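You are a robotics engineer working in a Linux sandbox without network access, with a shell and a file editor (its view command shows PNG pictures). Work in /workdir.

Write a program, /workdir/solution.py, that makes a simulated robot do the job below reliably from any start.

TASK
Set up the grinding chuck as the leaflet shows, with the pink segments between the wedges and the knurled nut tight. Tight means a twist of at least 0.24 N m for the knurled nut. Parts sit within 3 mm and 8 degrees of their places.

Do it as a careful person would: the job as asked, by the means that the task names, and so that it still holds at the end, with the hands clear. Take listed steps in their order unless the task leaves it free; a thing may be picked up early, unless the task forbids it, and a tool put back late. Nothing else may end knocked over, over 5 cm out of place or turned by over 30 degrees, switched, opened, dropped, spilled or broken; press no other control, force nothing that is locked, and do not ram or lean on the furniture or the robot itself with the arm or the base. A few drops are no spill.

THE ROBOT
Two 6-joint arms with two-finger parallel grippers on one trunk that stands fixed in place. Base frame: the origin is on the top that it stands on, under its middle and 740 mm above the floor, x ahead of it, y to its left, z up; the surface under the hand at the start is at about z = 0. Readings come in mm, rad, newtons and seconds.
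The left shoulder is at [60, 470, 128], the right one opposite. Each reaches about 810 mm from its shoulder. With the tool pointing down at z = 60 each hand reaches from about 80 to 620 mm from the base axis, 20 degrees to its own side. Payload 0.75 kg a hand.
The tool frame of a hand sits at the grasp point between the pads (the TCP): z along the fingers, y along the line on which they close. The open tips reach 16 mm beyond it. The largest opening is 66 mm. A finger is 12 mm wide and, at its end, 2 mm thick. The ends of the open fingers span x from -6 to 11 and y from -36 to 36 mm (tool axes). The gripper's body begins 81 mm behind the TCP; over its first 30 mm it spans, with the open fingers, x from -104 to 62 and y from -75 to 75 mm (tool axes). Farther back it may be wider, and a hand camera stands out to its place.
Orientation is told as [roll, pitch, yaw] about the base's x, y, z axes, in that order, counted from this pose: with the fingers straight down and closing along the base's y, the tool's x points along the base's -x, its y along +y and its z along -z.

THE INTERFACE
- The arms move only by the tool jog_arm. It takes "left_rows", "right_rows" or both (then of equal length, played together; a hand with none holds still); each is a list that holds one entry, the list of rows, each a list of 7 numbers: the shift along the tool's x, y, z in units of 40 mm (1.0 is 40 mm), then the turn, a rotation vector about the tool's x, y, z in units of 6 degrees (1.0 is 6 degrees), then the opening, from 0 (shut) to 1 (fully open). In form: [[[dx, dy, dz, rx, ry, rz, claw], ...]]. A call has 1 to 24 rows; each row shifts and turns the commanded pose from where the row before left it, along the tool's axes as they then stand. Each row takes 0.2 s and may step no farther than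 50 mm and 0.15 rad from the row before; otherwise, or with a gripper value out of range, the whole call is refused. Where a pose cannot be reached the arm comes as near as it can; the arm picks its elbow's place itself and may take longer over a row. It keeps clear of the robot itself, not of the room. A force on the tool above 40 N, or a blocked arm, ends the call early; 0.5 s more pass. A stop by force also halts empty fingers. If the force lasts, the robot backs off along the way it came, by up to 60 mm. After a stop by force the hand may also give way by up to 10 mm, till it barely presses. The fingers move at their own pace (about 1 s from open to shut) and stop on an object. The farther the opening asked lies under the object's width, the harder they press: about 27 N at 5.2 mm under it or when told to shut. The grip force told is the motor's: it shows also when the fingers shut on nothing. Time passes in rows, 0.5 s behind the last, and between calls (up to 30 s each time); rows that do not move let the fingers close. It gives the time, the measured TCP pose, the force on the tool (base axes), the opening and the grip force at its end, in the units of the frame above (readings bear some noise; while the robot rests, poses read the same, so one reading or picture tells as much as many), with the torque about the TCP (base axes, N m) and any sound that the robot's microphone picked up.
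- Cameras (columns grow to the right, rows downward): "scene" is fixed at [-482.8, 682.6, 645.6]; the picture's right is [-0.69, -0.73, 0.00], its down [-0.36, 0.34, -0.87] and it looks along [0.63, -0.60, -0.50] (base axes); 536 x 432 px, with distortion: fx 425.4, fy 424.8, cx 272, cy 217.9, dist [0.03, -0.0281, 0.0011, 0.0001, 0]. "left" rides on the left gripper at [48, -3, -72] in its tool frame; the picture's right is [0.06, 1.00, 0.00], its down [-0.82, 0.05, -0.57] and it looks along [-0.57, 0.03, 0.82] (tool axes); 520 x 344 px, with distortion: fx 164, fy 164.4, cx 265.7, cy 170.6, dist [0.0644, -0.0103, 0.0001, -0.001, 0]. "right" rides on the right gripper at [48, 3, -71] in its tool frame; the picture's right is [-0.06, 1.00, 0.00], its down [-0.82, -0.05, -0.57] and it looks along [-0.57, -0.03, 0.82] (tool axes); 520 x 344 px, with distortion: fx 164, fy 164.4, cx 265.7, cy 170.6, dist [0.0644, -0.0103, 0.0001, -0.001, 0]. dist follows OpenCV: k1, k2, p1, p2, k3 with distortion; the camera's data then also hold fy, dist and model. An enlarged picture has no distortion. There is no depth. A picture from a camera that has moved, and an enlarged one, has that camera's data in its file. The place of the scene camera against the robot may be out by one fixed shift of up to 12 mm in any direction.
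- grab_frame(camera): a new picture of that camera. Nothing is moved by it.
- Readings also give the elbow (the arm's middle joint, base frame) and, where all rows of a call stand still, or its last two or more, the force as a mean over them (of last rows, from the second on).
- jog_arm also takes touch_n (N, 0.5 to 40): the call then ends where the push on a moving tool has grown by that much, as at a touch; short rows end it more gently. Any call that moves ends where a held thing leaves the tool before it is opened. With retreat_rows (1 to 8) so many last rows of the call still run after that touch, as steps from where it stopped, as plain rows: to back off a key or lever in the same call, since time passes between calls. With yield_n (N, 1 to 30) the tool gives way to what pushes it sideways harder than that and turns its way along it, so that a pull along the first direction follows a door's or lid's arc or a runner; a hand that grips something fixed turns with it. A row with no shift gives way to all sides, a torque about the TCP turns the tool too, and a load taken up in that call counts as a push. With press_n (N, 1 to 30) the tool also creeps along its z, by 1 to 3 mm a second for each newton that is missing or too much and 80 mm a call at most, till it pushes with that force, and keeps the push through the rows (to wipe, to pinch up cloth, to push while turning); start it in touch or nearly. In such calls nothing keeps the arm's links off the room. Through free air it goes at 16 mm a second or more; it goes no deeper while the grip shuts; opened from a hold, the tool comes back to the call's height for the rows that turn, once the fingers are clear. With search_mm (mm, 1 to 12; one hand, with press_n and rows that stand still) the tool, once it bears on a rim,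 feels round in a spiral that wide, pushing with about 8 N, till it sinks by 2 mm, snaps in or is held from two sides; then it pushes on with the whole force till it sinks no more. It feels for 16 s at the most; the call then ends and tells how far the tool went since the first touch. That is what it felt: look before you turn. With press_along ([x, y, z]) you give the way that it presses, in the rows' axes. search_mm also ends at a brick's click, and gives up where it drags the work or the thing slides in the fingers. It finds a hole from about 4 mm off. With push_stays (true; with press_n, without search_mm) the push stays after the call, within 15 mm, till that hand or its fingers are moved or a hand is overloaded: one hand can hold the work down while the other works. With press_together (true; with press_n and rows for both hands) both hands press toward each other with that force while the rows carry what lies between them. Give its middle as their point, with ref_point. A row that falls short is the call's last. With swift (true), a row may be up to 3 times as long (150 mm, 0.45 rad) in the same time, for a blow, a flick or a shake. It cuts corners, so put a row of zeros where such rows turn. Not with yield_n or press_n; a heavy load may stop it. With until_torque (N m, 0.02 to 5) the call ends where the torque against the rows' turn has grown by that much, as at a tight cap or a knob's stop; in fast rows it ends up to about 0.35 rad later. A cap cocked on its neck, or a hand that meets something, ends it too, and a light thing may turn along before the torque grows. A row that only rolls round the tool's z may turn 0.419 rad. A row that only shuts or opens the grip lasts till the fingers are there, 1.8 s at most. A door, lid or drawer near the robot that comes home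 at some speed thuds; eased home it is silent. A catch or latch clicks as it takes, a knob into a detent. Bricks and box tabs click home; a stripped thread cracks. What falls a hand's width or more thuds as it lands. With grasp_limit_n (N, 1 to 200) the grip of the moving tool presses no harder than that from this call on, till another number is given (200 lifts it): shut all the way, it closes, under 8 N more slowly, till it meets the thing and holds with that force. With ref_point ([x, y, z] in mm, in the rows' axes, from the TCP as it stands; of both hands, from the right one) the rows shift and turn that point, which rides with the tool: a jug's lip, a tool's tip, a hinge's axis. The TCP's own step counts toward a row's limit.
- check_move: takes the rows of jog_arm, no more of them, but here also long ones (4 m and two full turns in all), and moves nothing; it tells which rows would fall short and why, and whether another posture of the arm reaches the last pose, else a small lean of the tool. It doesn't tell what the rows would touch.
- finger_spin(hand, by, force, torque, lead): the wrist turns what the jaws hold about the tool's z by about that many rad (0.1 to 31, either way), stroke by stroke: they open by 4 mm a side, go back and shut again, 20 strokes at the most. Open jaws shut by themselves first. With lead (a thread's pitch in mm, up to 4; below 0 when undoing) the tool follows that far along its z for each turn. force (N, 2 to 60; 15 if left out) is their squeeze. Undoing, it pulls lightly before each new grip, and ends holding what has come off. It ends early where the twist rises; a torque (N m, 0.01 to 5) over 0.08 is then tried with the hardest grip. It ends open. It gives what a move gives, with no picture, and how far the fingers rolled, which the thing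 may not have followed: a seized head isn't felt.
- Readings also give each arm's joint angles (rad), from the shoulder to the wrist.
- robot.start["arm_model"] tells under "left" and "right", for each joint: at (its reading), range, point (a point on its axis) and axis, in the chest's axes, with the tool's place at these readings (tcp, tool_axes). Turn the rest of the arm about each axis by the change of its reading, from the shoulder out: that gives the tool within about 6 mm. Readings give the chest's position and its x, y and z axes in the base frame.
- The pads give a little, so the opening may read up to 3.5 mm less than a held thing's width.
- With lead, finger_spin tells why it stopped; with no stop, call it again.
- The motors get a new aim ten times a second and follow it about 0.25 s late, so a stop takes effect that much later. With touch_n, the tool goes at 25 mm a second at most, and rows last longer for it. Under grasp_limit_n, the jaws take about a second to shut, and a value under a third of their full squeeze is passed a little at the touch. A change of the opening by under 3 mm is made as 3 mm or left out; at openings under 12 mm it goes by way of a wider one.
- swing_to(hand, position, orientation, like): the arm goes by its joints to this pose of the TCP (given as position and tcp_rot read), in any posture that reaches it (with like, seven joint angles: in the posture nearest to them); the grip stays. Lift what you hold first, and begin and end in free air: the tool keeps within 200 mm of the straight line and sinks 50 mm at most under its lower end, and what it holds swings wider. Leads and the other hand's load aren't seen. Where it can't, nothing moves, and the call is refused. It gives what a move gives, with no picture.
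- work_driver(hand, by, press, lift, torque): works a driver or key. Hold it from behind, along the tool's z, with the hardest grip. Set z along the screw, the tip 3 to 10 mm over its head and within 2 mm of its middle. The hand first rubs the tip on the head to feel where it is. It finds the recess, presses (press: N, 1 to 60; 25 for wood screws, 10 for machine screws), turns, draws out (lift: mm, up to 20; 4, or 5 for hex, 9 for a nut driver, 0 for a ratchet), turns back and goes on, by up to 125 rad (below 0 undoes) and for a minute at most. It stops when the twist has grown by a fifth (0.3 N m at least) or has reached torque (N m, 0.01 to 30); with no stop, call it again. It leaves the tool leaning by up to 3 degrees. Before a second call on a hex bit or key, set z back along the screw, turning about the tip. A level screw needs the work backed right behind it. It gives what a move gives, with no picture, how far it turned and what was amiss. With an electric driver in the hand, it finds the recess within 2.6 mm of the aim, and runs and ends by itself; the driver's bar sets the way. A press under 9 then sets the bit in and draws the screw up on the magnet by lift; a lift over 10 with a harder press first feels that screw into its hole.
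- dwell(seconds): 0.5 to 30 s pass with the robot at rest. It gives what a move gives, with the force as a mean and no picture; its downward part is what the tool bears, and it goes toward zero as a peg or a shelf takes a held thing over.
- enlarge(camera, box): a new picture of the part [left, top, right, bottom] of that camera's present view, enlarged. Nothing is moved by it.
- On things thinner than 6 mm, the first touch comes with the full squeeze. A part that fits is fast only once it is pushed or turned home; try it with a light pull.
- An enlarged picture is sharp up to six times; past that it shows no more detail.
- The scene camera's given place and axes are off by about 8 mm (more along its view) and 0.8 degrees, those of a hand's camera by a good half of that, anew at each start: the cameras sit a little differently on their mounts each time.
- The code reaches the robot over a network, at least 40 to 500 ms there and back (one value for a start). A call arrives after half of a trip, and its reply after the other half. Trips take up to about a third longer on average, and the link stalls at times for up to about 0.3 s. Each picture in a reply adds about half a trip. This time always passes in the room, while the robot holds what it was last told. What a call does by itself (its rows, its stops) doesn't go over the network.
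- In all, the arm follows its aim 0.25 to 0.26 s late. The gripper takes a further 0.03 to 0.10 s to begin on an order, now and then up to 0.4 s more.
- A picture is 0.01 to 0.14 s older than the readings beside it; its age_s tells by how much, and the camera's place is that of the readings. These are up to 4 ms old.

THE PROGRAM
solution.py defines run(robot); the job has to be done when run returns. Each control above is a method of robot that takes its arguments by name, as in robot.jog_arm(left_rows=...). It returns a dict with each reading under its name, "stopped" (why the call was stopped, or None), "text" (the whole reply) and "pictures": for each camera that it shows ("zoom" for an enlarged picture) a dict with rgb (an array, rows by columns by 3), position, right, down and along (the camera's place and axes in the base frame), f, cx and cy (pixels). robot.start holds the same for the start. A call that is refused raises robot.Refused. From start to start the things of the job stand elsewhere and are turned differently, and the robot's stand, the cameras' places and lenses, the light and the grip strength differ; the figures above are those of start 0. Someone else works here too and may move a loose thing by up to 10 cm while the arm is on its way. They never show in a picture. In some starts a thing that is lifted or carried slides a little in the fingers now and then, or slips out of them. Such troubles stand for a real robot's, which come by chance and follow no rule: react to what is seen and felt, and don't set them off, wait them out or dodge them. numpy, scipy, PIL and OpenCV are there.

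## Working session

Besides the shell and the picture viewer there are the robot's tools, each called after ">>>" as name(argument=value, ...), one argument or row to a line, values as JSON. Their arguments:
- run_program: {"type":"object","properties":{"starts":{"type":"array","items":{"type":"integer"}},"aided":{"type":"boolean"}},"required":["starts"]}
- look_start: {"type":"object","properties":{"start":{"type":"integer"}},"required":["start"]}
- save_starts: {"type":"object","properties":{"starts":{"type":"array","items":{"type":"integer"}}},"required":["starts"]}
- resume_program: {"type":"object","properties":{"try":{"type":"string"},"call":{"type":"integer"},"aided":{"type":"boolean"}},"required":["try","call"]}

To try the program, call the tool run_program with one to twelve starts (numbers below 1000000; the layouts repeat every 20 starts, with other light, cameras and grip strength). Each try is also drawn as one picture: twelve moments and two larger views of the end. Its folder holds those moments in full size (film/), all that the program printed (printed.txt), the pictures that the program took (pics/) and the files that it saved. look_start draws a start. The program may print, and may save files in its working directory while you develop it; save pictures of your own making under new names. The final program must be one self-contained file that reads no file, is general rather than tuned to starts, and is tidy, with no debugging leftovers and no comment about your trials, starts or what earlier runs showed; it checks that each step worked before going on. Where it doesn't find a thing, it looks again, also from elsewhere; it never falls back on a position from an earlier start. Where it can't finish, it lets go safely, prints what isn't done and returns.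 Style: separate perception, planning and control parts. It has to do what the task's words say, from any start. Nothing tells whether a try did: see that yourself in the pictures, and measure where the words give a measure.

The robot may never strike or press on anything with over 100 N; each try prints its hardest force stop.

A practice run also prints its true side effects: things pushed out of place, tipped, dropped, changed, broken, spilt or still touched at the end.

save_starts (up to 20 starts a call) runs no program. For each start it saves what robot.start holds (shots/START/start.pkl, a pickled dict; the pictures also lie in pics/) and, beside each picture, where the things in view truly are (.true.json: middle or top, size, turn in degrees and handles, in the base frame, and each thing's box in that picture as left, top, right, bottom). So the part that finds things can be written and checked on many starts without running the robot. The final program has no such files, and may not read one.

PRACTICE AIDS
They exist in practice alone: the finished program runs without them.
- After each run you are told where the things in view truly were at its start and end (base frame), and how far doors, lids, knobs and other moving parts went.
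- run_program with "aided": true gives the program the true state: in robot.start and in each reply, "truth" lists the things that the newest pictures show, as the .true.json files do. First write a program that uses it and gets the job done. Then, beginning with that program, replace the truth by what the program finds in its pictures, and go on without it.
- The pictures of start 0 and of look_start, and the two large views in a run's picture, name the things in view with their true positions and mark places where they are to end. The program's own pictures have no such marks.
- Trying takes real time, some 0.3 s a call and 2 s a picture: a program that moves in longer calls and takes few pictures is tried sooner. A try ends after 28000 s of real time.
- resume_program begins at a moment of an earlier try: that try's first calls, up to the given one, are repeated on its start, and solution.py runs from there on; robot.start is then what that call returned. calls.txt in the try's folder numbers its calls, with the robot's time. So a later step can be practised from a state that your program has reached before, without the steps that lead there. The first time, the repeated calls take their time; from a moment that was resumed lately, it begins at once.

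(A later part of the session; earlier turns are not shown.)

View /workdir/v/a.png

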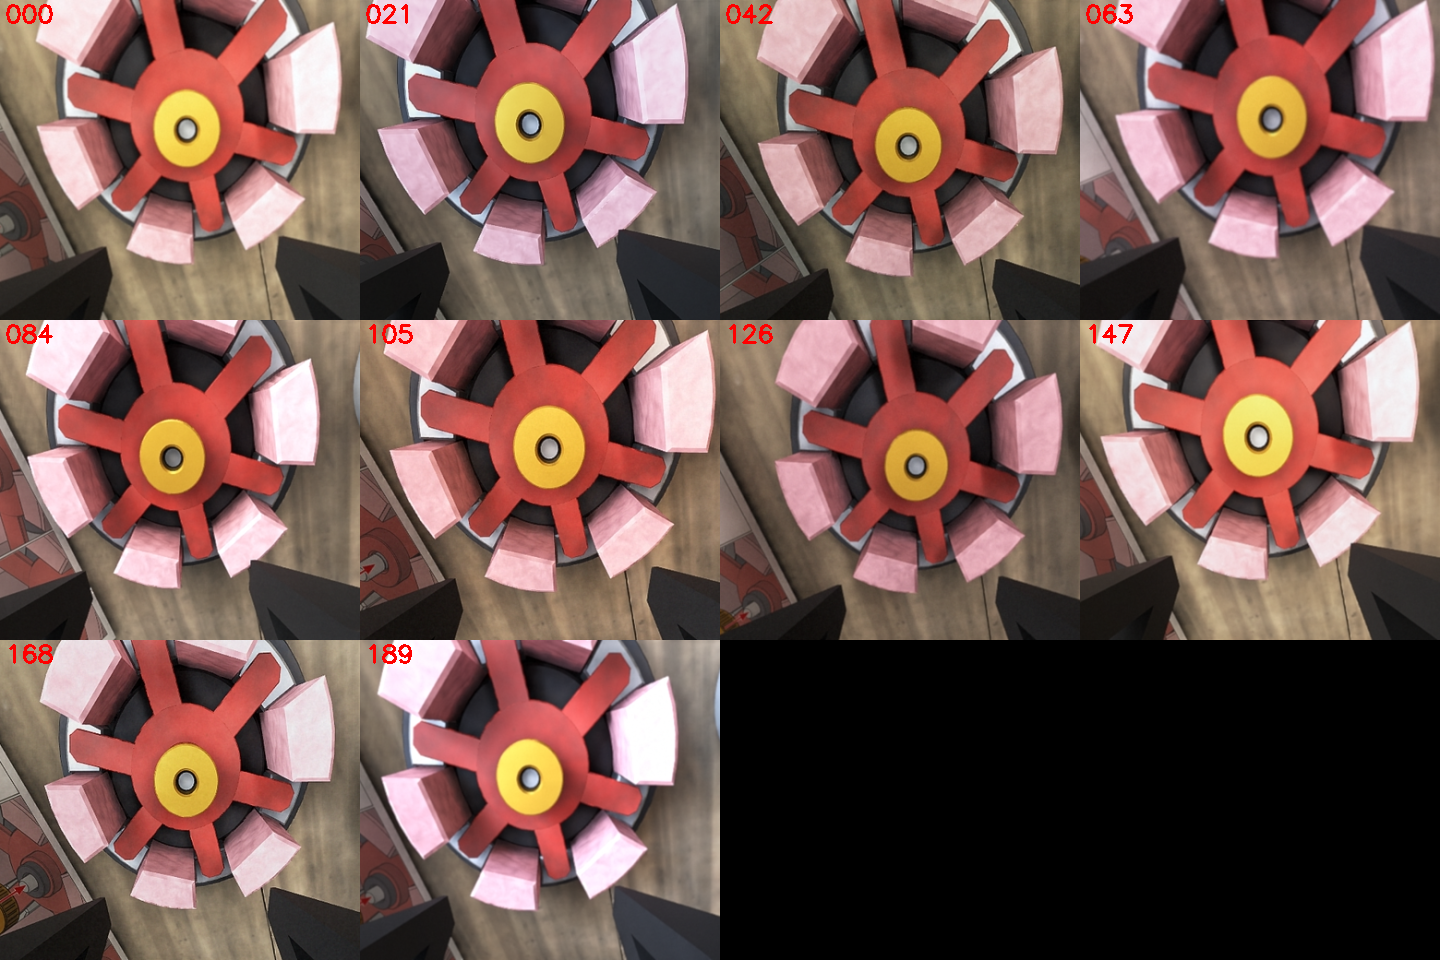

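```bash
cd /workdir && sed -n 1180,1680p solution.py
```

```text
    points = apply(part.pose, part.kind.solid.points[::3])
    rooms = [room(obstacles, np.c_[points + way * length, np.zeros(len(points))]) for length in range(0, 71, 10)]
    return [run for run in (20, 40, 70)
            if min(rooms[:run // 10 + 1]) > min(rooms[0], 0) - 2 and 15 < (part.middle + way * run)[0] < max(290, part.middle[0])]


def sliding_paths(world, part):
    """The fingertips' ways to slide a part towards the open, as (cost, path, press); the more room it gains, the less they cost."""
    obstacles = ROBOT + world.chuck_body + world.furniture + [p.obstacle for p in world.parts if p is not part]
    middle = np.r_[part.middle[:2], np.clip(part.middle[2] - 2, 4, 9)]
    for frame in (yawed(heading, middle) for heading in range(0, 360, 15)):
        x, y, _ = apply(inv(frame) @ part.pose, part.kind.solid.points).T
        for run, aside in itertools.product(free_runs(obstacles, part, frame[:3, 0]), np.array([0, -0.4, 0.4]) * y.max()):
            gain = (clearances(world, frame @ pose([run, 0, 0]), part) - clearances(world, frame, part)) @ [0.7, 0.5]
            rear = x[np.abs(y - aside) < 9].min()
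            pushes = [(abs(aside), frame @ pose([rear - run_up, aside, 0]), run + run_up - 8, 0) for run_up in (9, 18)]
            drags = [(8 + 2.5 * np.hypot(ahead, aside), part.top_over(frame @ pose([ahead, aside, 0])), run + 8, 12)
                     for ahead in np.array([0, 0.25, 0.5]) * x.max()]
            for cost, start, length, press in pushes + drags:
                if gain > 4 and start is not None:
                    path = [start @ pose([step, 0, 0]) for step in np.linspace(0, length, 4)]
                    if room(obstacles, np.array([[*T[:3, 3], 2] for T in path])) > 0:
                        yield cost - gain, path, press


def cheapest_shove(world, arms, parts):
    """The best way to slide any of these parts that lies on the table; None if there is none."""
    options = [(cost + grasp.cost + 4 * lean_cost(grasp.hand), cost + grasp.cost, part, grasp, path, press)
               for part in parts if apply(part.pose, part.kind.solid.corners)[:, 2].min() < 3
               for cost, path, press in sliding_paths(world, part) for grasp in Shove.HANDS]
    best = None
    for (bound, cost, part, grasp, path, press), arm in itertools.product(sorted(options, key=lambda option: option[0]), arms):
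        if best and bound > best.cost - 20:
            break
        for T in path:
            if cost < np.inf:
                cost += awkwardness(world, arm, T @ grasp.hand, grasp.width, 0, None if T is path[0] and not press else part)
        if cost < (best.cost if best else np.inf):
            best = Shove(cost, arm, part, grasp, path, press)
    return best


def choose_transfer(world, arms, kind):
    """Take a part straight to a seat if that can be done well; else first into the open; else clear a neighbour away.

    A part that no grasp fits is slid into the open.
    """
    parts = [p for p in world.loose(kind) if apart(pose(p.middle), world.chuck) < 85] or world.loose(kind)
    direct = to_seat(world, arms, parts, 40)
    if direct and direct.cost < 30:
        return direct
    staged = next(filter(None, (stand_up(world, arms, part) for part in parts)), None)
    if direct or staged:
        return direct if direct and (not staged or direct.cost < staged.cost + 5) else staged
    gaps = {p: min(apart(pose(p.middle), pose(q.middle)) for q in parts) - p.kind.radius for p in world.loose() if p not in parts}
    neighbours = sorted((p for p in gaps if gaps[p] < 75), key=gaps.get)
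    for part in parts + neighbours:
        transfer = part in neighbours and stand_up(world, arms, part) or lay_out(world, arms, part)
        if transfer:
            return transfer
    return cheapest_shove(world, arms, parts)


def plan_transfer(world, arms, kind):
    for world.slack in (0, 1.5, 3):
        transfer = choose_transfer(world, arms, kind)
        if transfer:
            return transfer
    raise Trouble(f"there is no room to grasp the {kind.name}")


def plan_route(world, arm, goal, load=None):
    """Joint waypoints to a hand pose: straight up, across and straight down, no higher than needed."""
    end = arm.calibration.joints(goal)
    if not arm.chain.allows(end):
        raise Blocked(f"the {arm.side} arm cannot reach its target")
    bare = hand_balls(arm.gap)
    balls = bare if load is None else np.vstack([bare, np.c_[load, np.full(len(load), 2)]])

    def least_room(path):
        return min(world.room(arm, q, balls) for a, b in zip(path, path[1:])
                   for q in np.linspace(a, b, int(np.abs((b - a) * [500, 500, 400, 250, 250, 110]).sum() / 20) + 2))

    best, at_ends = (-np.inf, None), min(world.room(arm, q, bare) for q in (arm.joints, end))
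    for rise, by_hub in itertools.product((0, 20, 45, 75, 120, -50, -100), (False, True)):
        height = max(max(arm.hand[2, 3], goal[2, 3]) + rise, min(arm.hand[2, 3], goal[2, 3]))
        up, down = (straight_up(arm, q, max(0, height - T[2, 3])) for q, T in ((arm.joints, arm.hand), (end, goal)))
        hub = arm.calibration.joints(hand_down([170, arm.sign * 190, min(height, 260)], 0))
        via = [np.r_[hub[:5], leg[-1][5]] for leg in (up, down)] * by_hub
        legs = [world.room(arm, q, bare) + 5 for q in up[1:] + down[1:]]
        least = min([least_room([up[-1], *via, down[-1]]), *legs])
        if least > best[0] + 1:
            best = (least, up[1:] + via + down[::-1])
        if best[0] > 8:
            break
    if best[0] < min(0, at_ends) - 3:
        raise Blocked(f"there is no free way for the {arm.side} arm")
    return best[1]


# ------------------------------------------------------------------------------------- control

FULL_GAP = 65.9


class Friction:
    """How far each joint's command must lead the joint for it to move: sag and friction, estimated as it goes."""

    SCATTER = np.array([1.5, 3, 4, 2.2, 3.5, 3]) / 1000

    def __init__(self):
        self.state = np.zeros((6, 2))
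        self.covariance = np.tile(np.diag([0.002, 0.0012]) ** 2, (6, 1, 1))

    def lead(self, chain, joints, way):
        pivots = chain.links(joints)[1]
        reach = np.linalg.norm(pivots[4, :2] - pivots[0, :2])
        sag = np.array([0, 4.3 - 0.06 * reach, -6, 0, -0.5, 0]) / 1000
        band = np.array([2.2, 5.5 + 0.0276 * reach, 7, 1.4, 3, 3.2]) / 1000
        return sag + self.state[:, 0] + way * np.maximum(band + self.state[:, 1], 0.3 * band)

    def learn(self, way, shortfall, travel):
        self.covariance += np.diag([0.0005, 0.0003]) ** 2 + min(1, travel) * np.diag([0.002, 0.0007]) ** 2
        for j in np.flatnonzero(way):
            h = np.array([1, way[j]])
            gain = self.covariance[j] @ h / (h @ self.covariance[j] @ h + self.SCATTER[j] ** 2)
            self.state[j] += gain * shortfall[j]
            self.covariance[j] -= np.outer(gain, h @ self.covariance[j])


class Arm:
    """One arm with its gripper and camera, steered in joint space round the friction of its joints."""

    STILL = np.array([0.4, 0.8, 0.5, 1.0, 1.0, 2.0]) / 1000

    def __init__(self, robot, side):
        self.robot, self.side, self.sign = robot, side, 1 if side == "left" else -1
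        self.chain, self.friction = Chain(robot.start, side), Friction()
        self.lens = robot.start["pictures"][side]
        self.read(robot.start)
        self.calibration = Calibration(self.chain, inv(self.chain.forward(self.joints)) @ self.camera_pose(self.lens))
        self.command, self.claw = self.joints.copy(), min(1.0, self.gap / FULL_GAP)

    @staticmethod
    def camera_pose(data):
        return pose(data["position"], squared(np.array([data["right"], data["down"], data["along"]]).T))

    @property
    def hand(self):
        return self.calibration.hand(self.joints)

    def read(self, reply):
        rotation = Rotation.from_euler("xyz", reply[self.side + "_tcp_rot"]).as_matrix() @ FINGERS_DOWN
        rough = np.array(reply[self.side + "_joint angles"])[JOINTS]
        joints = self.chain.inverse(pose(reply[self.side + "_position"], rotation), rough)
        self.joints = rough if joints is None else joints
        self.gap, self.twist = reply[self.side + "_finger_gap"], reply[self.side + "_moment"][2]
        return reply

    def resync(self):
        """Put the robot's hidden commanded pose where this program believes it to be. Only in free air."""
        joints, T = self.joints, self.chain.forward(self.joints)
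        with contextlib.suppress(self.robot.Refused):
            self.read(self.robot.swing_to(
                hand=self.side, position=T[:3, 3].tolist(), like=np.insert(joints, 2, 0).tolist(),
                orientation=Rotation.from_matrix(T[:3, :3] @ FINGERS_DOWN).as_euler("xyz").tolist()))
            self.command, self.friction = joints, Friction()

    def rows(self, commands):
        """The rows that lead from each of these joint commands to the next."""
        poses = [self.chain.forward(joints) for joints in commands]
        steps = [untwist(inv(a) @ b) for a, b in zip(poses, poses[1:])]
        return [np.r_[step[:3] / 40, np.degrees(step[3:]) / 6, self.claw].tolist() for step in steps]

    def play(self, commands, pace, rest=0):
        """Send joint commands as rows of at most pace mm, then rest rows that stand still."""
        path = [self.command]
        for command in commands:
            quarters = np.array(self.rows(np.linspace(path[-1], command, 5)))[:, :6].reshape(4, 2, 3)
            count = max(4 * (np.linalg.norm(quarters, axis=2) * [40 / pace, 0.8]).max(), np.abs(command - path[-1]).max() / 0.13)
            path += list(np.linspace(path[-1], command, int(count) + 2)[1:])
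        path += path[-1:] * rest
        for first in range(0, len(path) - 1, 24):
            stopped = self.jog(path[first + 1:first + 25])
            if stopped:
                raise Trouble(f"the {self.side} arm {stopped.split(';')[0]}")

    def jog(self, commands, **options):
        """Gives why the move was stopped, or None. After a stop the robot's command is its measured pose."""
        path = [self.command, *commands]
        try:
            reply = self.read(self.robot.jog_arm(**{self.side + "_rows": [self.rows(path)]}, **options))
        except self.robot.Refused as refusal:
            raise Trouble(f"the {self.side} arm refused a move: {refusal}") from refusal
        self.command = self.joints if reply["stopped"] else commands[-1]
        shortfall = re.search(r"out of reach\D*(\d+)(?:.*?short by ([\d.]+))?", reply["text"])
        if shortfall:
            row = min(int(shortfall[1]), len(commands))
            before, after = path[row - 1:row + 1]
            length = np.linalg.norm((self.chain.forward(after) - self.chain.forward(before))[:3, 3])
            self.command = after + (before - after) * min(1, float(shortfall[2] or 0) / max(length, 0.1))
            raise Blocked(f"the {self.side} arm fell short of its target")
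        return reply["stopped"]

    def reaches(self, target):
        return bool(self.chain.allows(self.calibration.joints(target), 0.15))

    def may_go(self, target):
        """Ask the robot whether it would let the hand go straight to a pose."""
        try:
            commands, _, _ = self.led(self.straight(target))
        except Blocked:
            return False
        return "fall short" not in self.robot.check_move(**{self.side + "_rows": [self.rows([self.command, *commands])]})["text"]

    @property
    def wrist(self):
        """The wrist's roll, clockwise as seen from above."""
        return self.joints[5] * self.chain.mirror

    def roll(self, angle, **options):
        """Turn the wrist alone, clockwise; tells whether it was stopped."""
        steps = np.linspace(0, angle * self.chain.mirror, int(abs(angle) / 0.33) + 2)[1:]
        return bool(self.jog([self.command + np.eye(6)[5] * step for step in steps], **options))

    def led(self, waypoints):
        """Commands that lead each joint through waypoints by its friction; also the joints' last way and their goal."""
        commands, here, way = [], self.joints, None
        for goal in waypoints:
            before, way = way, np.sign(goal - here) * (np.abs(goal - here) > self.STILL)
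            if before is None or (way != before).any():
                commands.append(here + self.friction.lead(self.chain, here, way))
            here = np.where(way, goal, here)
            commands.append(here + self.friction.lead(self.chain, here, way))
        return commands, way, here

    def follow(self, waypoints, pace=30, learn=True):
        commands, way, goal = self.led(waypoints)
        travel = np.linalg.norm((goal - self.joints)[:5])
        self.play(commands, pace, rest=1)
        if learn:
            self.friction.learn(way, goal - self.joints, travel)

    def go(self, target):
        """Move the hand by the shortest way of the joints. Only high above the table."""
        joints = self.calibration.joints(target)
        if not self.chain.allows(joints):
            raise Blocked(f"the {self.side} arm cannot reach its target")
        self.follow([joints])

    def relax(self):
        """Take the push out of the joints."""
        with contextlib.suppress(Blocked):
            self.play([self.joints + self.friction.lead(self.chain, self.joints, 0)], 30, 1)

    def straight(self, target):
        """Joint waypoints on the straight line to a hand pose."""
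        start, joints, waypoints = self.hand, self.joints, []
        step = untwist(inv(start) @ target)
        for share in np.linspace(0, 1, int(np.linalg.norm(step[:3]) / 25) + 2)[1:]:
            joints = self.calibration.joints(start @ twist(share * step), joints)
            if joints is None:
                raise Blocked(f"the {self.side} arm cannot reach its target")
            waypoints.append(joints)
        return waypoints

    def line(self, target, pace=15, learn=True):
        self.follow(self.straight(target), pace, learn)

    def lift(self, height, pace=12):
        """Raise the hand; slantwise away from the robot's post where the robot allows no other way."""
        top = raised(self.hand, height)
        x, y = unit(top[:2, 3])
        targets = [pose([out * x - round_ * y, out * y + round_ * x, 0]) @ top
                   for out, round_ in ((0, 0), (4, 0), (8, 5), (8, -5), (20, 0))]
        self.line(top if apart(top, pose()) > 130 else next(filter(self.may_go, targets), targets[-1]), pace)

    def withdraw(self, gap):
        """Open to at least this gap and get into free air, whatever stops the hand on its way."""
        for _ in range(4):
            with contextlib.suppress(Trouble):
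                self.grip(max(gap, self.gap))
                self.lift(np.clip(120 - self.hand[2, 3], 15, 70))
                break
        self.resync()

    def miss(self, target, point=UP * TIP):
        """How far a point of the hand (its frame) is from its target: sideways, upward, and in degrees."""
        shift = apply(self.hand, point) - apply(target, point)
        return np.linalg.norm(shift[:2]), shift[2], angle_between(target, self.hand)

    def settle(self, target, sideways=0.6, upward=1.0, point=UP * TIP):
        """Correct the hand's pose till it is within these bounds; tells whether it came within twice of them."""
        for _ in range(8):
            aside, above, turned = self.miss(target, point)
            if aside < sideways and abs(above) < upward and turned < 0.8:
                return True
            with contextlib.suppress(Blocked):
                self.line(target)
        aside, above, _ = self.miss(target, point)
        return aside < 2 * sideways and abs(above) < 2 * upward

    def grip(self, gap):
        """Open or shut the fingers while the joints stay where they are."""
        self.claw = float(np.clip(gap / FULL_GAP, 0, 1))
        self.play([], 30, 2)

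    def box_round(self, points, border):
        """The 3:2 box of the camera's view that shows these points of the room, border rad wider."""
        local = apply(inv(self.hand @ self.calibration.mount), points)
        ray = local[:, :2] / np.maximum(local[:, 2:], 10)
        r2 = np.minimum((ray * ray).sum(1, keepdims=True), 3)
        pixels = self.lens["f"] * ray * (1 + self.lens["dist"][0] * r2 + self.lens["dist"][1] * r2 * r2)
        pixels += [self.lens["cx"], self.lens["cy"]]
        full = np.array(self.lens["rgb"].shape[1::-1])
        low, high = (np.clip(p, 0, full) for p in (pixels.min(0) - border * self.lens["f"], pixels.max(0) + border * self.lens["f"]))
        size = np.minimum(np.array([1.5, 1]) * max(58, *((high - low) / [1.5, 1])), full)
        corner = np.clip((low + high - size) / 2, 0, full - size)
        return np.r_[corner, corner + size]

    def shoot(self, *boxes):
        pictures = [self.robot.enlarge(camera=self.side, box=[int(v) for v in box])["pictures"]["zoom"] for box in boxes]
        return Shot([Picture(p) for p in pictures], self.joints, self.gap, self.calibration)


# ---------------------------------------------------------------------- control: looking around

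SURVEY_TILES = ([90, 0, 285, 130], [245, 0, 440, 130])
CHUCK_TILE = [130, 0, 390, 173]
SURVEY_PLACES = ([(175, y) for y in (330, 230, 130, 30)],
                 [(x, y) for x, ys in ((250, (0, 90, 180, 270, 380)), (280, (470,)), (110, (280, 190, 100))) for y in ys])
# Yaw from the arm's heading, height, distance back from the axis, roll and pitch.
CHUCK_VIEWS = ((0, 170, 30, 0, 0), (-50, 115, 30, 8, 0), (-100, 150, 20, 0, 10), (-150, 115, 30, -8, 0),
               (-20, 115, 30, 0, -10), (50, 150, 30, 8, 0), (100, 115, 20, 0, 10), (150, 130, 30, -8, 0))


def survey_pose(arm, x, y):
    return hand_down([x, arm.sign * y, 250], -arm.sign * 90)


def parked_pose(arm):
    return survey_pose(arm, 200, 370)


def view_of(arm, T, yaw, height, back, roll=0, pitch=0):
    heading = np.degrees(np.arctan2(*(T[:2, 3] - arm.chain.pivots[0, :2])[::-1]))
    return hand_down([*T[:2, 3], height], heading + yaw) @ pose([-back, 0, 0], turn(np.radians([roll, pitch, 0])))


def survey_shots(arm, places, park=False):
    shots = []
    for place in places:
        arm.go(survey_pose(arm, *place))
        shots.append(arm.shoot(*SURVEY_TILES))
    if park:
        arm.go(parked_pose(arm))
    return shots


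def sight_fingers(arm):
    """Tie the camera to the hand by looking at the fingertips."""
    calibration = arm.calibration
    for y, gap in itertools.product((330, 400, 260, 190), (30, FULL_GAP)):
        arm.go(survey_pose(arm, 175, y))
        arm.grip(gap)
        shot = arm.shoot(arm.box_round(apply(arm.hand, finger_outline(arm.gap).points), 0.15))
        found = fit_fingers(shot)
        if found.score > 0.8:
            calibration.finger_sights.append(calibration.sight(shot, found, doubt(0.3, 0.3, 0.5, 0.2, 0.2, 0.2)))
        if len(calibration.finger_sights) == 2:
            break
    if not calibration.finger_sights:
        raise Trouble(f"the {arm.side} camera does not make out its fingers")
    adjust([calibration], pose())


def sight_chuck(arm, chuck):
    """Calibrate an arm by looking at the chuck from many sides; gives the chuck's pose as this arm sees it."""
    calibration, shots = arm.calibration, []
    for yaw, height, *others in CHUCK_VIEWS:
        views = [view_of(arm, chuck, yaw, z, *others) for z in (height, 115)]
        for view in [T for T in views if arm.reaches(T)][:1]:
            arm.go(view)
            shot = arm.shoot(CHUCK_TILE)
            found = fit_chuck_roughly(shot, chuck)
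            if found.score > 0.5:
                shots.append(shot)
                calibration.chuck_sights.append(calibration.sight(shot, found, doubt(0.4, 0.4, 0.4, 0.15, 0.15, 30)))
                chuck = adjust([calibration], chuck)
    if len(shots) < 5:
        raise Trouble(f"the {arm.side} camera does not make out the chuck")
    for shot in shots:
        shot.update()
    turned = turn_to_pins(shots[::2], chuck)
    chuck = turned @ yawed(60 * round(yaw_of(inv(turned) @ chuck) / 60))
    calibration.chuck_sights = [calibration.sight(shot, fit([shot], CHUCK, chuck, doubt(3, 3, 3, 1, 1, 2), (6, 3, 2, 1.5)),
                                                  doubt(0.25, 0.25, 0.25, 0.07, 0.07, 0.1)) for shot in shots]
    return chuck


class Lookout:
    """Keeps the world up to date with the hands' cameras."""

    def __init__(self, arms, world):
        self.arms, self.world, self.wood = arms, world, {}

    def prepare(self):
        """Calibrate both arms and find everything on the table."""
        for arm in self.arms:
            arm.line(hand_down([200, arm.sign * 380, 250], 0), 30)
            arm.go(parked_pose(arm))
            arm.resync()
        chuck, shots = None, []
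        for count, arm in enumerate(self.arms, 1):
            sight_fingers(arm)
            own = survey_shots(arm, SURVEY_PLACES[0])
            self.wood[arm.calibration] = wood_colour(own)
            chuck = sight_chuck(arm, self.seek("chuck", find_chuck, own, [arm]) if chuck is None else chuck)
            chuck = adjust([a.calibration for a in self.arms[:count]], chuck)
            arm.go(parked_pose(arm))
            shots += own
        for shot in shots:
            shot.update()
        self.world.furnish(chuck, self.seek("leaflet", lambda views: find_leaflet(views, self.wood), shots, self.arms))
        for shot in shots:
            self.take_in(shot)

    @staticmethod
    def seek(name, find, shots, arms):
        """Find the chuck or the leaflet in these shots, or else in new ones from other places."""
        found = find(shots)
        if found is None:
            found = find([shot for arm in arms for shot in survey_shots(arm, SURVEY_PLACES[1], park=True)])
        if found is None:
            raise Trouble(f"the {name} is not to be seen")
        return found

    def arms_out(self):
        return [arm for arm in self.arms if apart(arm.hand, parked_pose(arm)) > 40]

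    def travel(self, arm, goal, load=None):
        """Take a hand to a pose, round everything that is known, after parking the other one."""
        for other in self.arms_out():
            if other is not arm:
                other.follow(plan_route(self.world, other, parked_pose(other)))
        arm.follow(plan_route(self.world, arm, goal, load))

    def visit(self, arm, view):
        """Take an empty hand to a place to look from, if there is room; tells whether it got there."""
        if not arm.reaches(view) or self.world.room(arm, arm.calibration.joints(view), hand_balls(arm.gap)) < 3:
            return False
        try:
            self.travel(arm, view)
        except Trouble as trouble:
            print(f"Looking from elsewhere: {trouble}.")
            for stuck in self.arms_out():
                stuck.withdraw(stuck.gap)
            return False
        return True

    def search(self, near):
        """Look for missing parts from more and more places, beginning near a pose."""
        for places in SURVEY_PLACES:
            views = [(arm, survey_pose(arm, *place)) for arm in self.arms for place in places]
            for arm, view in sorted(views, key=lambda entry: apart(entry[1], near)):
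                if self.world.missing() and self.visit(arm, view):
                    for part in self.take_in(arm.shoot(*SURVEY_TILES), self.world.missing()):
                        self.examine(arm, part)

    def examine(self, arm, part):
        """Look at a part from three sides, since it may have fallen in any way."""
        world, shots = self.world, []
        for yaws in ((-110, -150, -70), (0, 180), (110, 150, 70)):
            if any(self.visit(arm, view_of(arm, pose(part.middle), yaw, 130, -10)) for yaw in yaws):
                shots.append(arm.shoot(arm.box_round(apply(part.pose, part.kind.solid.corners), 0.1)))
        if len(shots) > 1:
            world.forget(part)
            found = fit_any_way(shots, part.kind, part.pose, world.faces_near(part.pose))
            if found.score > 0.5 and not world.in_chuck(apply(found.pose, part.kind.solid.corners)):
                world.parts.append(Part(part.kind, found.pose))

    def see_chuck(self, shot, blockers):
        """The chuck's pose as an arm has to take it in its present posture."""
        prior = doubt(1.5, 1.5, 1.5, 0.3, 0.3, 0.5)
        return self.follow_chuck(fit([shot], self.world.assembly(), self.world.chuck, prior, (10, 5, 3, 2), blockers))

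    def follow_chuck(self, found):
        world = self.world
        if found.score < 0.28:
            raise Trouble("the chuck is not where it was")
        if apart(found.pose, world.chuck) > 2 or abs(yaw_of(inv(world.chuck) @ found.pose)) > 1.2:
            world.furnish(yawed(yaw_of(found.pose), [*found.pose[:2, 3], 0]), world.leaflet)
        return found.pose

    def check_seat(self, shot, chuck, kind, seat):
        """Note whether a part sits in a seat, stands askew there or is not there at all; tells whether it sits."""
        world, goal = self.world, chuck @ kind.seats[seat]
        noted = next((p for p in world.seated(kind) if p.seat == seat), None)
        blockers = apply(chuck, world.assembly(noted).triangles)
        if len(visible_points(shot, kind.solid, goal, blockers)) < 60:
            return noted is not None
```

```bash
cd /workdir && sed -n 1680,2160p solution.py
```

```text
            return noted is not None
        others = [raised(goal, z) for z in np.arange(4, kind.entry + 4, 4)]
        others += [goal @ pose([0, 0, a / 6]) @ pitched(a) for a in (8, 16, 24, 32) if kind is SEGMENT]
        found = refit(shot, kind.solid, goal, table_doubt(goal, 3, 4 if kind is NUT else 2, 1.5, 4), blockers, others, 0.55)
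        error, top = inv(goal) @ found.pose, UP * kind.height
        shift, eye = apply(error, top) - top, apply(inv(goal), shot.camera[:3, 3]) - top
        # No part lies below its seat: a little below, it was taken to be too far away; far below, it is something else.
        there = found.score > (0.38 if kind in (SEGMENT, STAR) else 0.5) and shift[2] > -4
        shift -= eye / eye[2] * min(shift[2], 0)
        shift[2] -= min(shift[2], kind.entry if kind is NUT else 2)
        sits = there and np.linalg.norm(shift) < 2.8 and angle_between(error, pose()) < 7
        world.forget(noted)
        world.parts = [p for p in world.parts if p.seat is not None or p.kind is not kind or apart(p.pose, goal) > 15]
        if there:
            world.parts.append(Part(kind, world.chuck @ kind.seats[seat] @ (pose() if sits else error), seat if sits else None))
        return sits

    def inspect(self, arm, also=()):
        """From above, follow the chuck wherever it was pushed, and check its segments and these other (kind, seat) pairs."""
        world = self.world
        views = [(a, view_of(a, world.chuck, 0, height, 30)) for height in (170, 130) for a in (arm, *self.arms)]
        arm, view = max(views, key=lambda entry: entry[0].reaches(entry[1]))
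        self.travel(arm, view)
        shot, shifts = arm.shoot(CHUCK_TILE), np.arange(-24, 25, 12)
        others = [world.chuck @ yawed(a, [x, y, 0]) for x in shifts for y in shifts for a in (0, -10, 10)]
        chuck = self.follow_chuck(refit(shot, world.assembly(), world.chuck, doubt(6, 6, 1.5, 0.3, 0.3, 4), NO_TRIANGLES, others, 0.42))
        for kind, seat in [(SEGMENT, p.seat) for p in world.seated(SEGMENT)] + list(also):
            self.check_seat(shot, chuck, kind, seat)

    def take_in(self, shot, strays=()):
        """Check the loose parts that a shot should show, drop those that it doesn't, and add what is new in it; gives that."""
        world, doubtful = self.world, []
        for part in world.loose():
            blockers = world.faces_near(part.pose, part)
            if in_plain_view(shot, part.kind.solid, part.pose, blockers):
                score = fit_loose_part([shot], part.kind, [part.pose], blockers).score
                if score < 0.5:
                    world.parts.remove(part)
                    doubtful += [part] * bool(score > 0.27)
        found = find_parts(shot, self.wood[shot.calibration], world.known_faces(), apply(world.chuck, CHUCK.triangles), strays)
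        new = [Part(kind, result.pose) for kind, result in found]
        for part in new + doubtful:
            same = [p for p in doubtful if p.kind is part.kind and p.matches(part.pose)]
            if all(np.linalg.norm((part.middle - p.middle)[:2 if p.seat is None else 3]) > 17 for p in world.parts):
                world.parts.append(same[0] if same else part)
        return [part for part in new if part in world.parts]


# --------------------------------------------------------------------- control: handling parts

TIGHT = 0.24
WRIST_RANGE = 2.85


class Handler:
    """Carries out one transfer. held is the part's pose in the hand's frame while the fingers are shut on it."""

    def __init__(self, lookout, transfer):
        self.lookout, self.world = lookout, lookout.world
        self.arm, self.part, self.kind, self.grasp = transfer.arm, transfer.part, transfer.part.kind, transfer.grasp
        self.start, self.seat, self.held = transfer.start, transfer.seat, None
        self.bound_for = self.start @ self.grasp.hand
        self.goal = transfer.goal if self.seat is None else inv(self.world.chuck) @ transfer.goal

    # Seeing

    def close_box(self, T):
        return self.arm.box_round(apply(T, self.kind.solid.corners), 0.07)

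    def chuck_box(self):
        return self.arm.box_round(apply(self.world.chuck, CHUCK.corners), 0.03)

    def see_part(self, shot, T):
        """The pose of the part that is to be picked, fitted from one near it."""
        found = fit_loose_part([shot], self.kind, [T], self.world.faces_near(T, self.part))
        if self.part not in self.world.parts or found.score < 0.3:
            self.world.forget(self.part)
            raise Trouble(f"the {self.kind.name} is not where it was")
        seen = Part(self.kind, found.pose)
        if np.isinf(awkwardness(self.world, self.arm, seen.pose @ self.grasp.hand, self.grasp.width, PICK_PLAY - 5, self.part)):
            self.world.forget(self.part)
            self.world.parts.append(seen)
            raise Trouble(f"there is less room round the {self.kind.name} than it seemed")
        return found.pose

    def see_held(self, shot):
        """Find how the part sits between the fingers, where it may have slid or turned."""
        T, axes, pad = shot.hand @ self.held, np.kron(np.eye(2), self.held[:3, :3]), pose([3, 0, TIP - 5])
        slid = [shot.hand @ pad @ pose([x, 0, z]) @ pitched(a) @ inv(pad) @ self.held
                for x, z in ((0, 0), (0, 5), (0, 10), (5, 3), (-5, 3)) for a in (0, -12, 12, -25, 25)]
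        found = refit(shot, self.kind.solid, T, axes.T @ doubt(4, 0.7, 4, 1.5, 6, 2) @ axes, self.world.faces_near(T), slid)
        if found.score < 0.3 or not self.holding():
            raise Trouble(f"the {self.kind.name} is not between the fingers as it should be")
        self.held = inv(shot.hand) @ found.pose

    def holding(self):
        return self.arm.claw == 0 and -5 < self.arm.gap - self.grasp.width < 3

    def aim(self):
        """Look at the held part and its goal; gives the hand pose that puts it there."""
        shot = self.arm.shoot(self.close_box(self.arm.hand @ self.held), *[self.chuck_box()] * (self.seat is not None))
        self.see_held(shot)
        frame = pose() if self.seat is None else self.lookout.see_chuck(shot, apply(shot.hand @ self.held, self.kind.solid.triangles))
        return frame @ self.goal @ inv(self.held)

    def miss(self, target):
        return self.arm.miss(target, self.held[:3, 3])

    def check_seat(self):
        T = self.world.chuck @ self.goal
        shot = self.arm.shoot(self.close_box(T), self.chuck_box())
        chuck = self.lookout.see_chuck(shot, apply(T, self.kind.solid.triangles))
        if not self.lookout.check_seat(shot, chuck, self.kind, self.seat):
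            raise Trouble(f"the {self.kind.name} does not sit right")

    # Picking

    def pick(self):
        arm, T = self.arm, self.start
        hand = T @ self.grasp.hand
        arm.grip(self.grasp.width + PICK_PLAY)
        self.lookout.travel(arm, raised(hand, max(45, 100 - hand[2, 3])))
        shot = arm.shoot(self.close_box(T), arm.box_round(column(90, 1, T[:2, 3]).reshape(-1, 3), 0))
        self.lookout.take_in(shot)
        T = self.see_part(shot, T)
        hand = T @ self.grasp.hand
        if not arm.may_go(hand):
            raise Blocked(f"the hand would meet the robot at the {self.kind.name}")
        arm.line(raised(hand, apply(T, self.kind.solid.corners)[:, 2].max() + 12 - apply(hand, UP * TIP)[2]))
        T = self.see_part(arm.shoot(self.close_box(T)), T)
        hand = T @ self.grasp.hand
        arm.settle(raised(hand, arm.miss(hand)[1]), 1.5, 4)
        arm.line(raised(hand, 5), 10)
        self.world.forget(self.part)
        if not arm.settle(hand, 1.1, 1.2):
            raise Trouble(f"the fingers do not get round the {self.kind.name}")
        arm.relax()
        arm.grip(0)
        if not self.holding():
            raise Trouble(f"the fingers did not shut on the {self.kind.name}")
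        self.held = pose([0, -apply(inv(arm.hand) @ T, self.grasp.contact)[1], 0]) @ inv(arm.hand) @ T
        hand = arm.hand
        arm.lift(20, 10)
        try:
            self.see_held(arm.shoot(self.close_box(arm.hand @ self.held)))
        except Trouble:
            if self.holding():
                self.lower(hand, 0)
            self.held = None
            raise

    # Placing

    def carry(self, height):
        """Bring the part to this height above its goal; gives the hand pose for the goal itself, as far as it is known."""
        target = (pose() if self.seat is None else self.world.chuck) @ self.goal @ inv(self.held)
        self.lookout.travel(self.arm, raised(target, height), apply(self.held, self.kind.solid.points[::4]))
        return target

    def line_up(self, height):
        """Bring the part exactly above its goal, by sight; gives the hand pose for the goal itself."""
        bounds = (2.5, 4, 2.5) if self.seat is None else (0.9, 3, 1.0)
        for _ in range(4):
            target = self.aim()
            if self.seat is not None and angle_between(self.held, inv(self.grasp.hand)) > 8:
                if np.isinf(awkwardness(self.world, self.arm, target, self.grasp.width, 3, None)):
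                    raise Trouble(f"the {self.kind.name} has turned too far in the fingers")
            if np.all(np.abs(self.miss(raised(target, height))) < bounds):
                return target
            self.arm.settle(raised(target, height), 0.6 * bounds[0], 2, self.held[:3, 3])
        return target

    def lower(self, target, overshoot):
        """Go straight down in short steps till the part is there or is held up."""
        height = self.miss(target)[1]
        for goal in np.linspace(height, -overshoot, int(max(0, height + overshoot) / 5.5) + 2)[1:]:
            self.arm.line(raised(target, goal), 8, learn=False)
            if self.miss(target)[1] > goal + 6:
                return self.arm.play([], 30, 4)

    def let_go(self):
        self.arm.relax()
        self.arm.grip(self.arm.gap + RELEASE_PLAY)
        self.held = None
        self.arm.lift(45)

    def stand_on_table(self):
        target = self.carry(12)
        with contextlib.suppress(Trouble):
            target = self.line_up(12)
        self.lower(target, 1.5)
        self.let_go()
        self.world.parts.append(Part(self.kind, self.goal))

    def goes_in(self, target):
        """Lower the part into its seat; tells whether it got there."""
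        self.lower(target, 2)
        aside, above, _ = self.miss(self.aim())
        return aside < 2 and above < 4

    def lift_out(self, height):
        self.arm.lift(height - self.miss(self.world.chuck @ self.goal @ inv(self.held))[1], 10)

    def insert(self):
        """Put the part in its place, lifting it and aiming anew where it catches."""
        hover = self.kind.entry + 9
        self.carry(hover)
        for _ in range(4):
            if self.goes_in(self.line_up(hover)):
                return
            self.lift_out(hover)
        raise Trouble(f"the {self.kind.name} does not go into its place")

    # The whole transfer

    def carry_out(self):
        self.pick()
        self.bound_for = (pose() if self.seat is None else self.world.chuck) @ self.goal @ self.grasp.hand
        if self.seat is None:
            return self.stand_on_table()
        self.insert()
        self.let_go()
        self.check_seat()

    def recover(self):
        """After trouble: stand a part that is still held on the table, free the hand, and see what became of the chuck."""
        arm, seat, at_chuck = self.arm, self.seat, apart(self.arm.hand, self.world.chuck) < 100
        if self.held is not None and self.holding():
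            with contextlib.suppress(Trouble):
                arm.lift(25, 10)
                self.seat, self.goal = None, set_down_pose(self.world, arm, self.kind, self.held)
                self.stand_on_table()
        if self.held is not None and self.holding():
            with contextlib.suppress(Trouble):
                self.lower(raised(arm.hand, -apply(arm.hand @ self.held, self.kind.solid.corners)[:, 2].min()), 0)
        arm.withdraw(self.grasp.width + RELEASE_PLAY)
        if at_chuck:
            self.lookout.inspect(arm, [(self.kind, seat)] * (seat is not None))


class NutHandler(Handler):
    """Starts the nut on its thread. It is only ever turned clockwise on the stud, so the wrist is wound back beforehand."""

    def insert(self):
        joints = self.arm.calibration.joints(self.world.chuck @ self.goal @ inv(self.held))
        self.goal = self.goal @ yawed(np.degrees(WRIST_RANGE + joints[5] * self.arm.chain.mirror))
        super().insert()

    def on_stud(self):
        aside, above, _ = self.miss(self.aim())
        return aside < 2 and above < NUT.entry + 3.2

    def goes_in(self, target):
        """Set the nut on the stud and give it one stroke; tells whether it then withstands a light pull."""
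        self.lower(raised(target, NUT.entry), 2)
        if not self.on_stud():
            return False
        self.arm.roll(WRIST_RANGE - self.arm.wrist, until_torque=0.15)
        self.arm.line(raised(self.arm.hand, 6), 8, learn=False)
        return self.on_stud()

    def lift_out(self, height):
        super().lift_out(height)
        self.arm.roll(-WRIST_RANGE - self.arm.wrist)


class Shover:
    """Carries out one shove."""

    def __init__(self, lookout, shove):
        self.lookout, self.shove, self.arm, self.bound_for = lookout, shove, shove.arm, shove.start

    def carry_out(self):
        arm, shove, world = self.arm, self.shove, self.lookout.world
        arm.grip(shove.gap)
        self.lookout.travel(arm, raised(shove.start, 45))
        arm.settle(raised(shove.start, 45), 1.5, 4)
        if not arm.may_go(shove.start):
            raise Blocked(f"the hand would meet the robot at the {shove.part.kind.name}")
        world.forget(shove.part)
        arm.line(raised(shove.start, 5), 10)
        if not arm.settle(raised(shove.start, 3 if shove.press else 0), 1.5, 1.5):
            raise Trouble(f"the fingers do not get to the {shove.part.kind.name}")
        for T in (shove.start, shove.end):
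            arm.line(raised(T, -shove.press), 8, learn=False)
        arm.lift(60)
        world.setbacks.append((arm, shove.start, 3))
        self.lookout.search(arm.hand)

    def recover(self):
        self.arm.withdraw(self.shove.gap)


class Tightener:
    """Runs the nut down the stud, stroke by stroke, and tightens it.

    nut is its pose as it was seen last, and twist is the most that it has withstood.
    """

    GRASP, OPEN = Grasp(UP * 3, hand_down([0, 0, 0], 0), 0, 32, pad=0), 52

    def __init__(self, lookout, arm):
        self.lookout, self.arm, self.twist = lookout, arm, 0.0
        self.nut = raised(lookout.world.chuck @ NUT.seats[0], NUT.entry - 2)

    def see_nut(self):
        """Gives the hand pose, at the present yaw, that has the nut in the middle of the fingers."""
        shot = self.arm.shoot(self.arm.box_round(apply(self.nut, NUT.solid.corners), 0.1))
        others = [pose(shift) @ self.nut for shift in itertools.product((0, -4, 4), repeat=3)]
        found = refit(shot, NUT.solid, self.nut, doubt(2, 2, 3, 0.5, 0.5, 1), NO_TRIANGLES, others, 0.55)
        if found.score < 0.4:
            raise Trouble("the nut is not where it was")
        self.nut = pose(found.pose[:3, 3])
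        return hand_down(self.nut[:3, 3] + UP * self.GRASP.hand[2, 3], yaw_of(self.arm.hand) + 180)

    def wind_back(self):
        self.arm.grip(self.OPEN)
        self.arm.roll(-WRIST_RANGE - self.arm.wrist)

    def approach(self):
        self.nut[:2, 3] = self.lookout.world.chuck[:2, 3]
        self.lookout.travel(self.arm, view_of(self.arm, self.nut, 0, self.nut[2, 3] + 50, 0))
        self.wind_back()
        self.arm.settle(raised(self.see_nut(), 25), 1.5, 4)
        self.arm.line(raised(self.see_nut(), 3), 10)

    def regrip(self):
        """Open, turn back, and centre the open fingers on the nut."""
        self.wind_back()
        if not self.arm.settle(self.see_nut(), 1.0, 2.0):
            raise Trouble("the fingers do not get round the nut")
        self.arm.relax()

    def stroke(self):
        """Turn the nut as far as the wrist goes; tells whether it resisted.

        Near its seat this is done step by step, since fingers that slide on round a stopped nut lose it.
        """
        arm, steps = self.arm, 18 if self.nut[2, 3] < NUT.seats[0][2, 3] + 1.5 else 1
        angle = (WRIST_RANGE - arm.wrist) / steps
        return any(arm.roll(angle, until_torque=0.15) or arm.twist > 0.2 or apart(arm.hand, self.nut) > 4 for _ in range(steps))

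    def run_down(self):
        """Give the nut whole turns of the wrist till it resists."""
        self.approach()
        for _ in range(10):
            self.regrip()
            self.arm.grip(0)
            if self.stroke():
                return self.arm.withdraw(self.OPEN)
        raise Trouble("the nut turns without end")

    def creep(self, steps):
        """Turn on in small steps and give the twist that is read after each."""
        for _ in range(steps):
            if self.arm.roll(0.06):
                raise Trouble("the hand was stopped while it turned the nut")
            yield self.arm.twist

    def strain(self):
        """Turn slowly till the nut resists well beyond tight or the fingers begin to slide round it.

        Gives the greatest steady twist, less the wrist's friction.
        """
        friction = np.mean(list(self.creep(4)))
        self.arm.grip(0)
        readings, best, start = [], 0.0, self.arm.hand
        for reading in self.creep(50):
            readings.append(reading - friction)
            best = max(best, np.sum(readings[-3:]) / 3)
            if best > 1.5 * TIGHT or apart(self.arm.hand, start) > 4:
                break
        return best

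    def tighten(self):
        self.approach()
        for _ in range(4):
            self.regrip()
            if self.nut[2, 3] > NUT.seats[0][2, 3] + 2:
                raise Trouble("the nut sticks above its place")
            self.twist = max(self.twist, self.strain())
            if self.twist > 1.3 * TIGHT:
                break
        self.arm.withdraw(self.OPEN)


# ------------------------------------------------------------------------------------- the job

def transfer_one(lookout, kind):
    """Plan and carry out one transfer of a part of this kind; gives the arm that worked."""
    world = lookout.world
    if not world.loose(kind):
        raise Trouble(f"a {kind.name} is nowhere to be seen")
    transfer = plan_transfer(world, lookout.arms, kind)
    if isinstance(transfer, Shove):
        handler = Shover(lookout, transfer)
    else:
        handler = (NutHandler if kind is NUT and transfer.seat is not None else Handler)(lookout, transfer)
    try:
        handler.carry_out()
    except Trouble as trouble:
        print(f"Trying again: {trouble}.")
        world.setbacks.append((handler.arm, handler.bound_for, np.inf if isinstance(trouble, Blocked) else 1))
        handler.recover()
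        lookout.search(handler.arm.hand)
    return handler.arm


def assemble(lookout):
    """Bring the parts onto the chuck in the leaflet's order; gives the arm that is out at work."""
    world = lookout.world
    lookout.search(world.chuck)
    for _ in range(60):
        kind = world.next_kind()
        if kind is None:
            return max(lookout.arms, key=lambda arm: apart(arm.hand, parked_pose(arm)))
        if kind in world.missing():
            lookout.search(world.chuck)
        arm = transfer_one(lookout, kind)
        if kind is SEGMENT and world.next_kind() is STAR:
            lookout.inspect(arm)
    raise Trouble(f"too many tries with the {kind.name} failed")


def screw_down(lookout, arm):
    """Gives the twist that the nut took."""
    tightener = Tightener(lookout, arm)
    for _ in range(4):
        try:
            tightener.run_down()
            tightener.tighten()
        except Trouble as trouble:
            print(f"Trying again: {trouble}.")
            arm.withdraw(tightener.OPEN)
        lookout.inspect(arm, [] if tightener.twist else [(NUT, 0)])
        if not lookout.world.seated(NUT):
            raise Trouble("the nut is not on its stud")
        if tightener.twist >= TIGHT:
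            break
    return tightener.twist


def set_up_chuck(lookout):
    """Do the job; where it comes to a halt, go on from a fresh look at the table. Gives the twist that the nut took."""
    for tries_left in (2, 1, 0):
        try:
            return screw_down(lookout, assemble(lookout))
        except Trouble as trouble:
            if not tries_left:
                raise
            print(f"Looking round anew: {trouble}.")
        lookout.world.parts = lookout.world.seated()
        for arm in lookout.arms:
            arm.withdraw(arm.gap)


def run(robot):
    world, twist_taken = World(), 0.0
    lookout = Lookout([Arm(robot, side) for side in ("right", "left")], world)
    try:
        lookout.prepare()
        twist_taken = set_up_chuck(lookout)
    except (Trouble, robot.Refused) as trouble:
        print(f"Giving up: {trouble}.")
    for kind in KINDS:
        if world.free_seats(kind):
            print(f"Not done: {len(world.free_seats(kind))} x {kind.name} not in place.")
    if twist_taken < TIGHT:
        print(f"Not done: the nut is not known to be tight; it took {twist_taken:.2f} N m.")
    for arm in lookout.arms:
        with contextlib.suppress(Trouble):
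            arm.follow(plan_route(world, arm, parked_pose(arm)))
```

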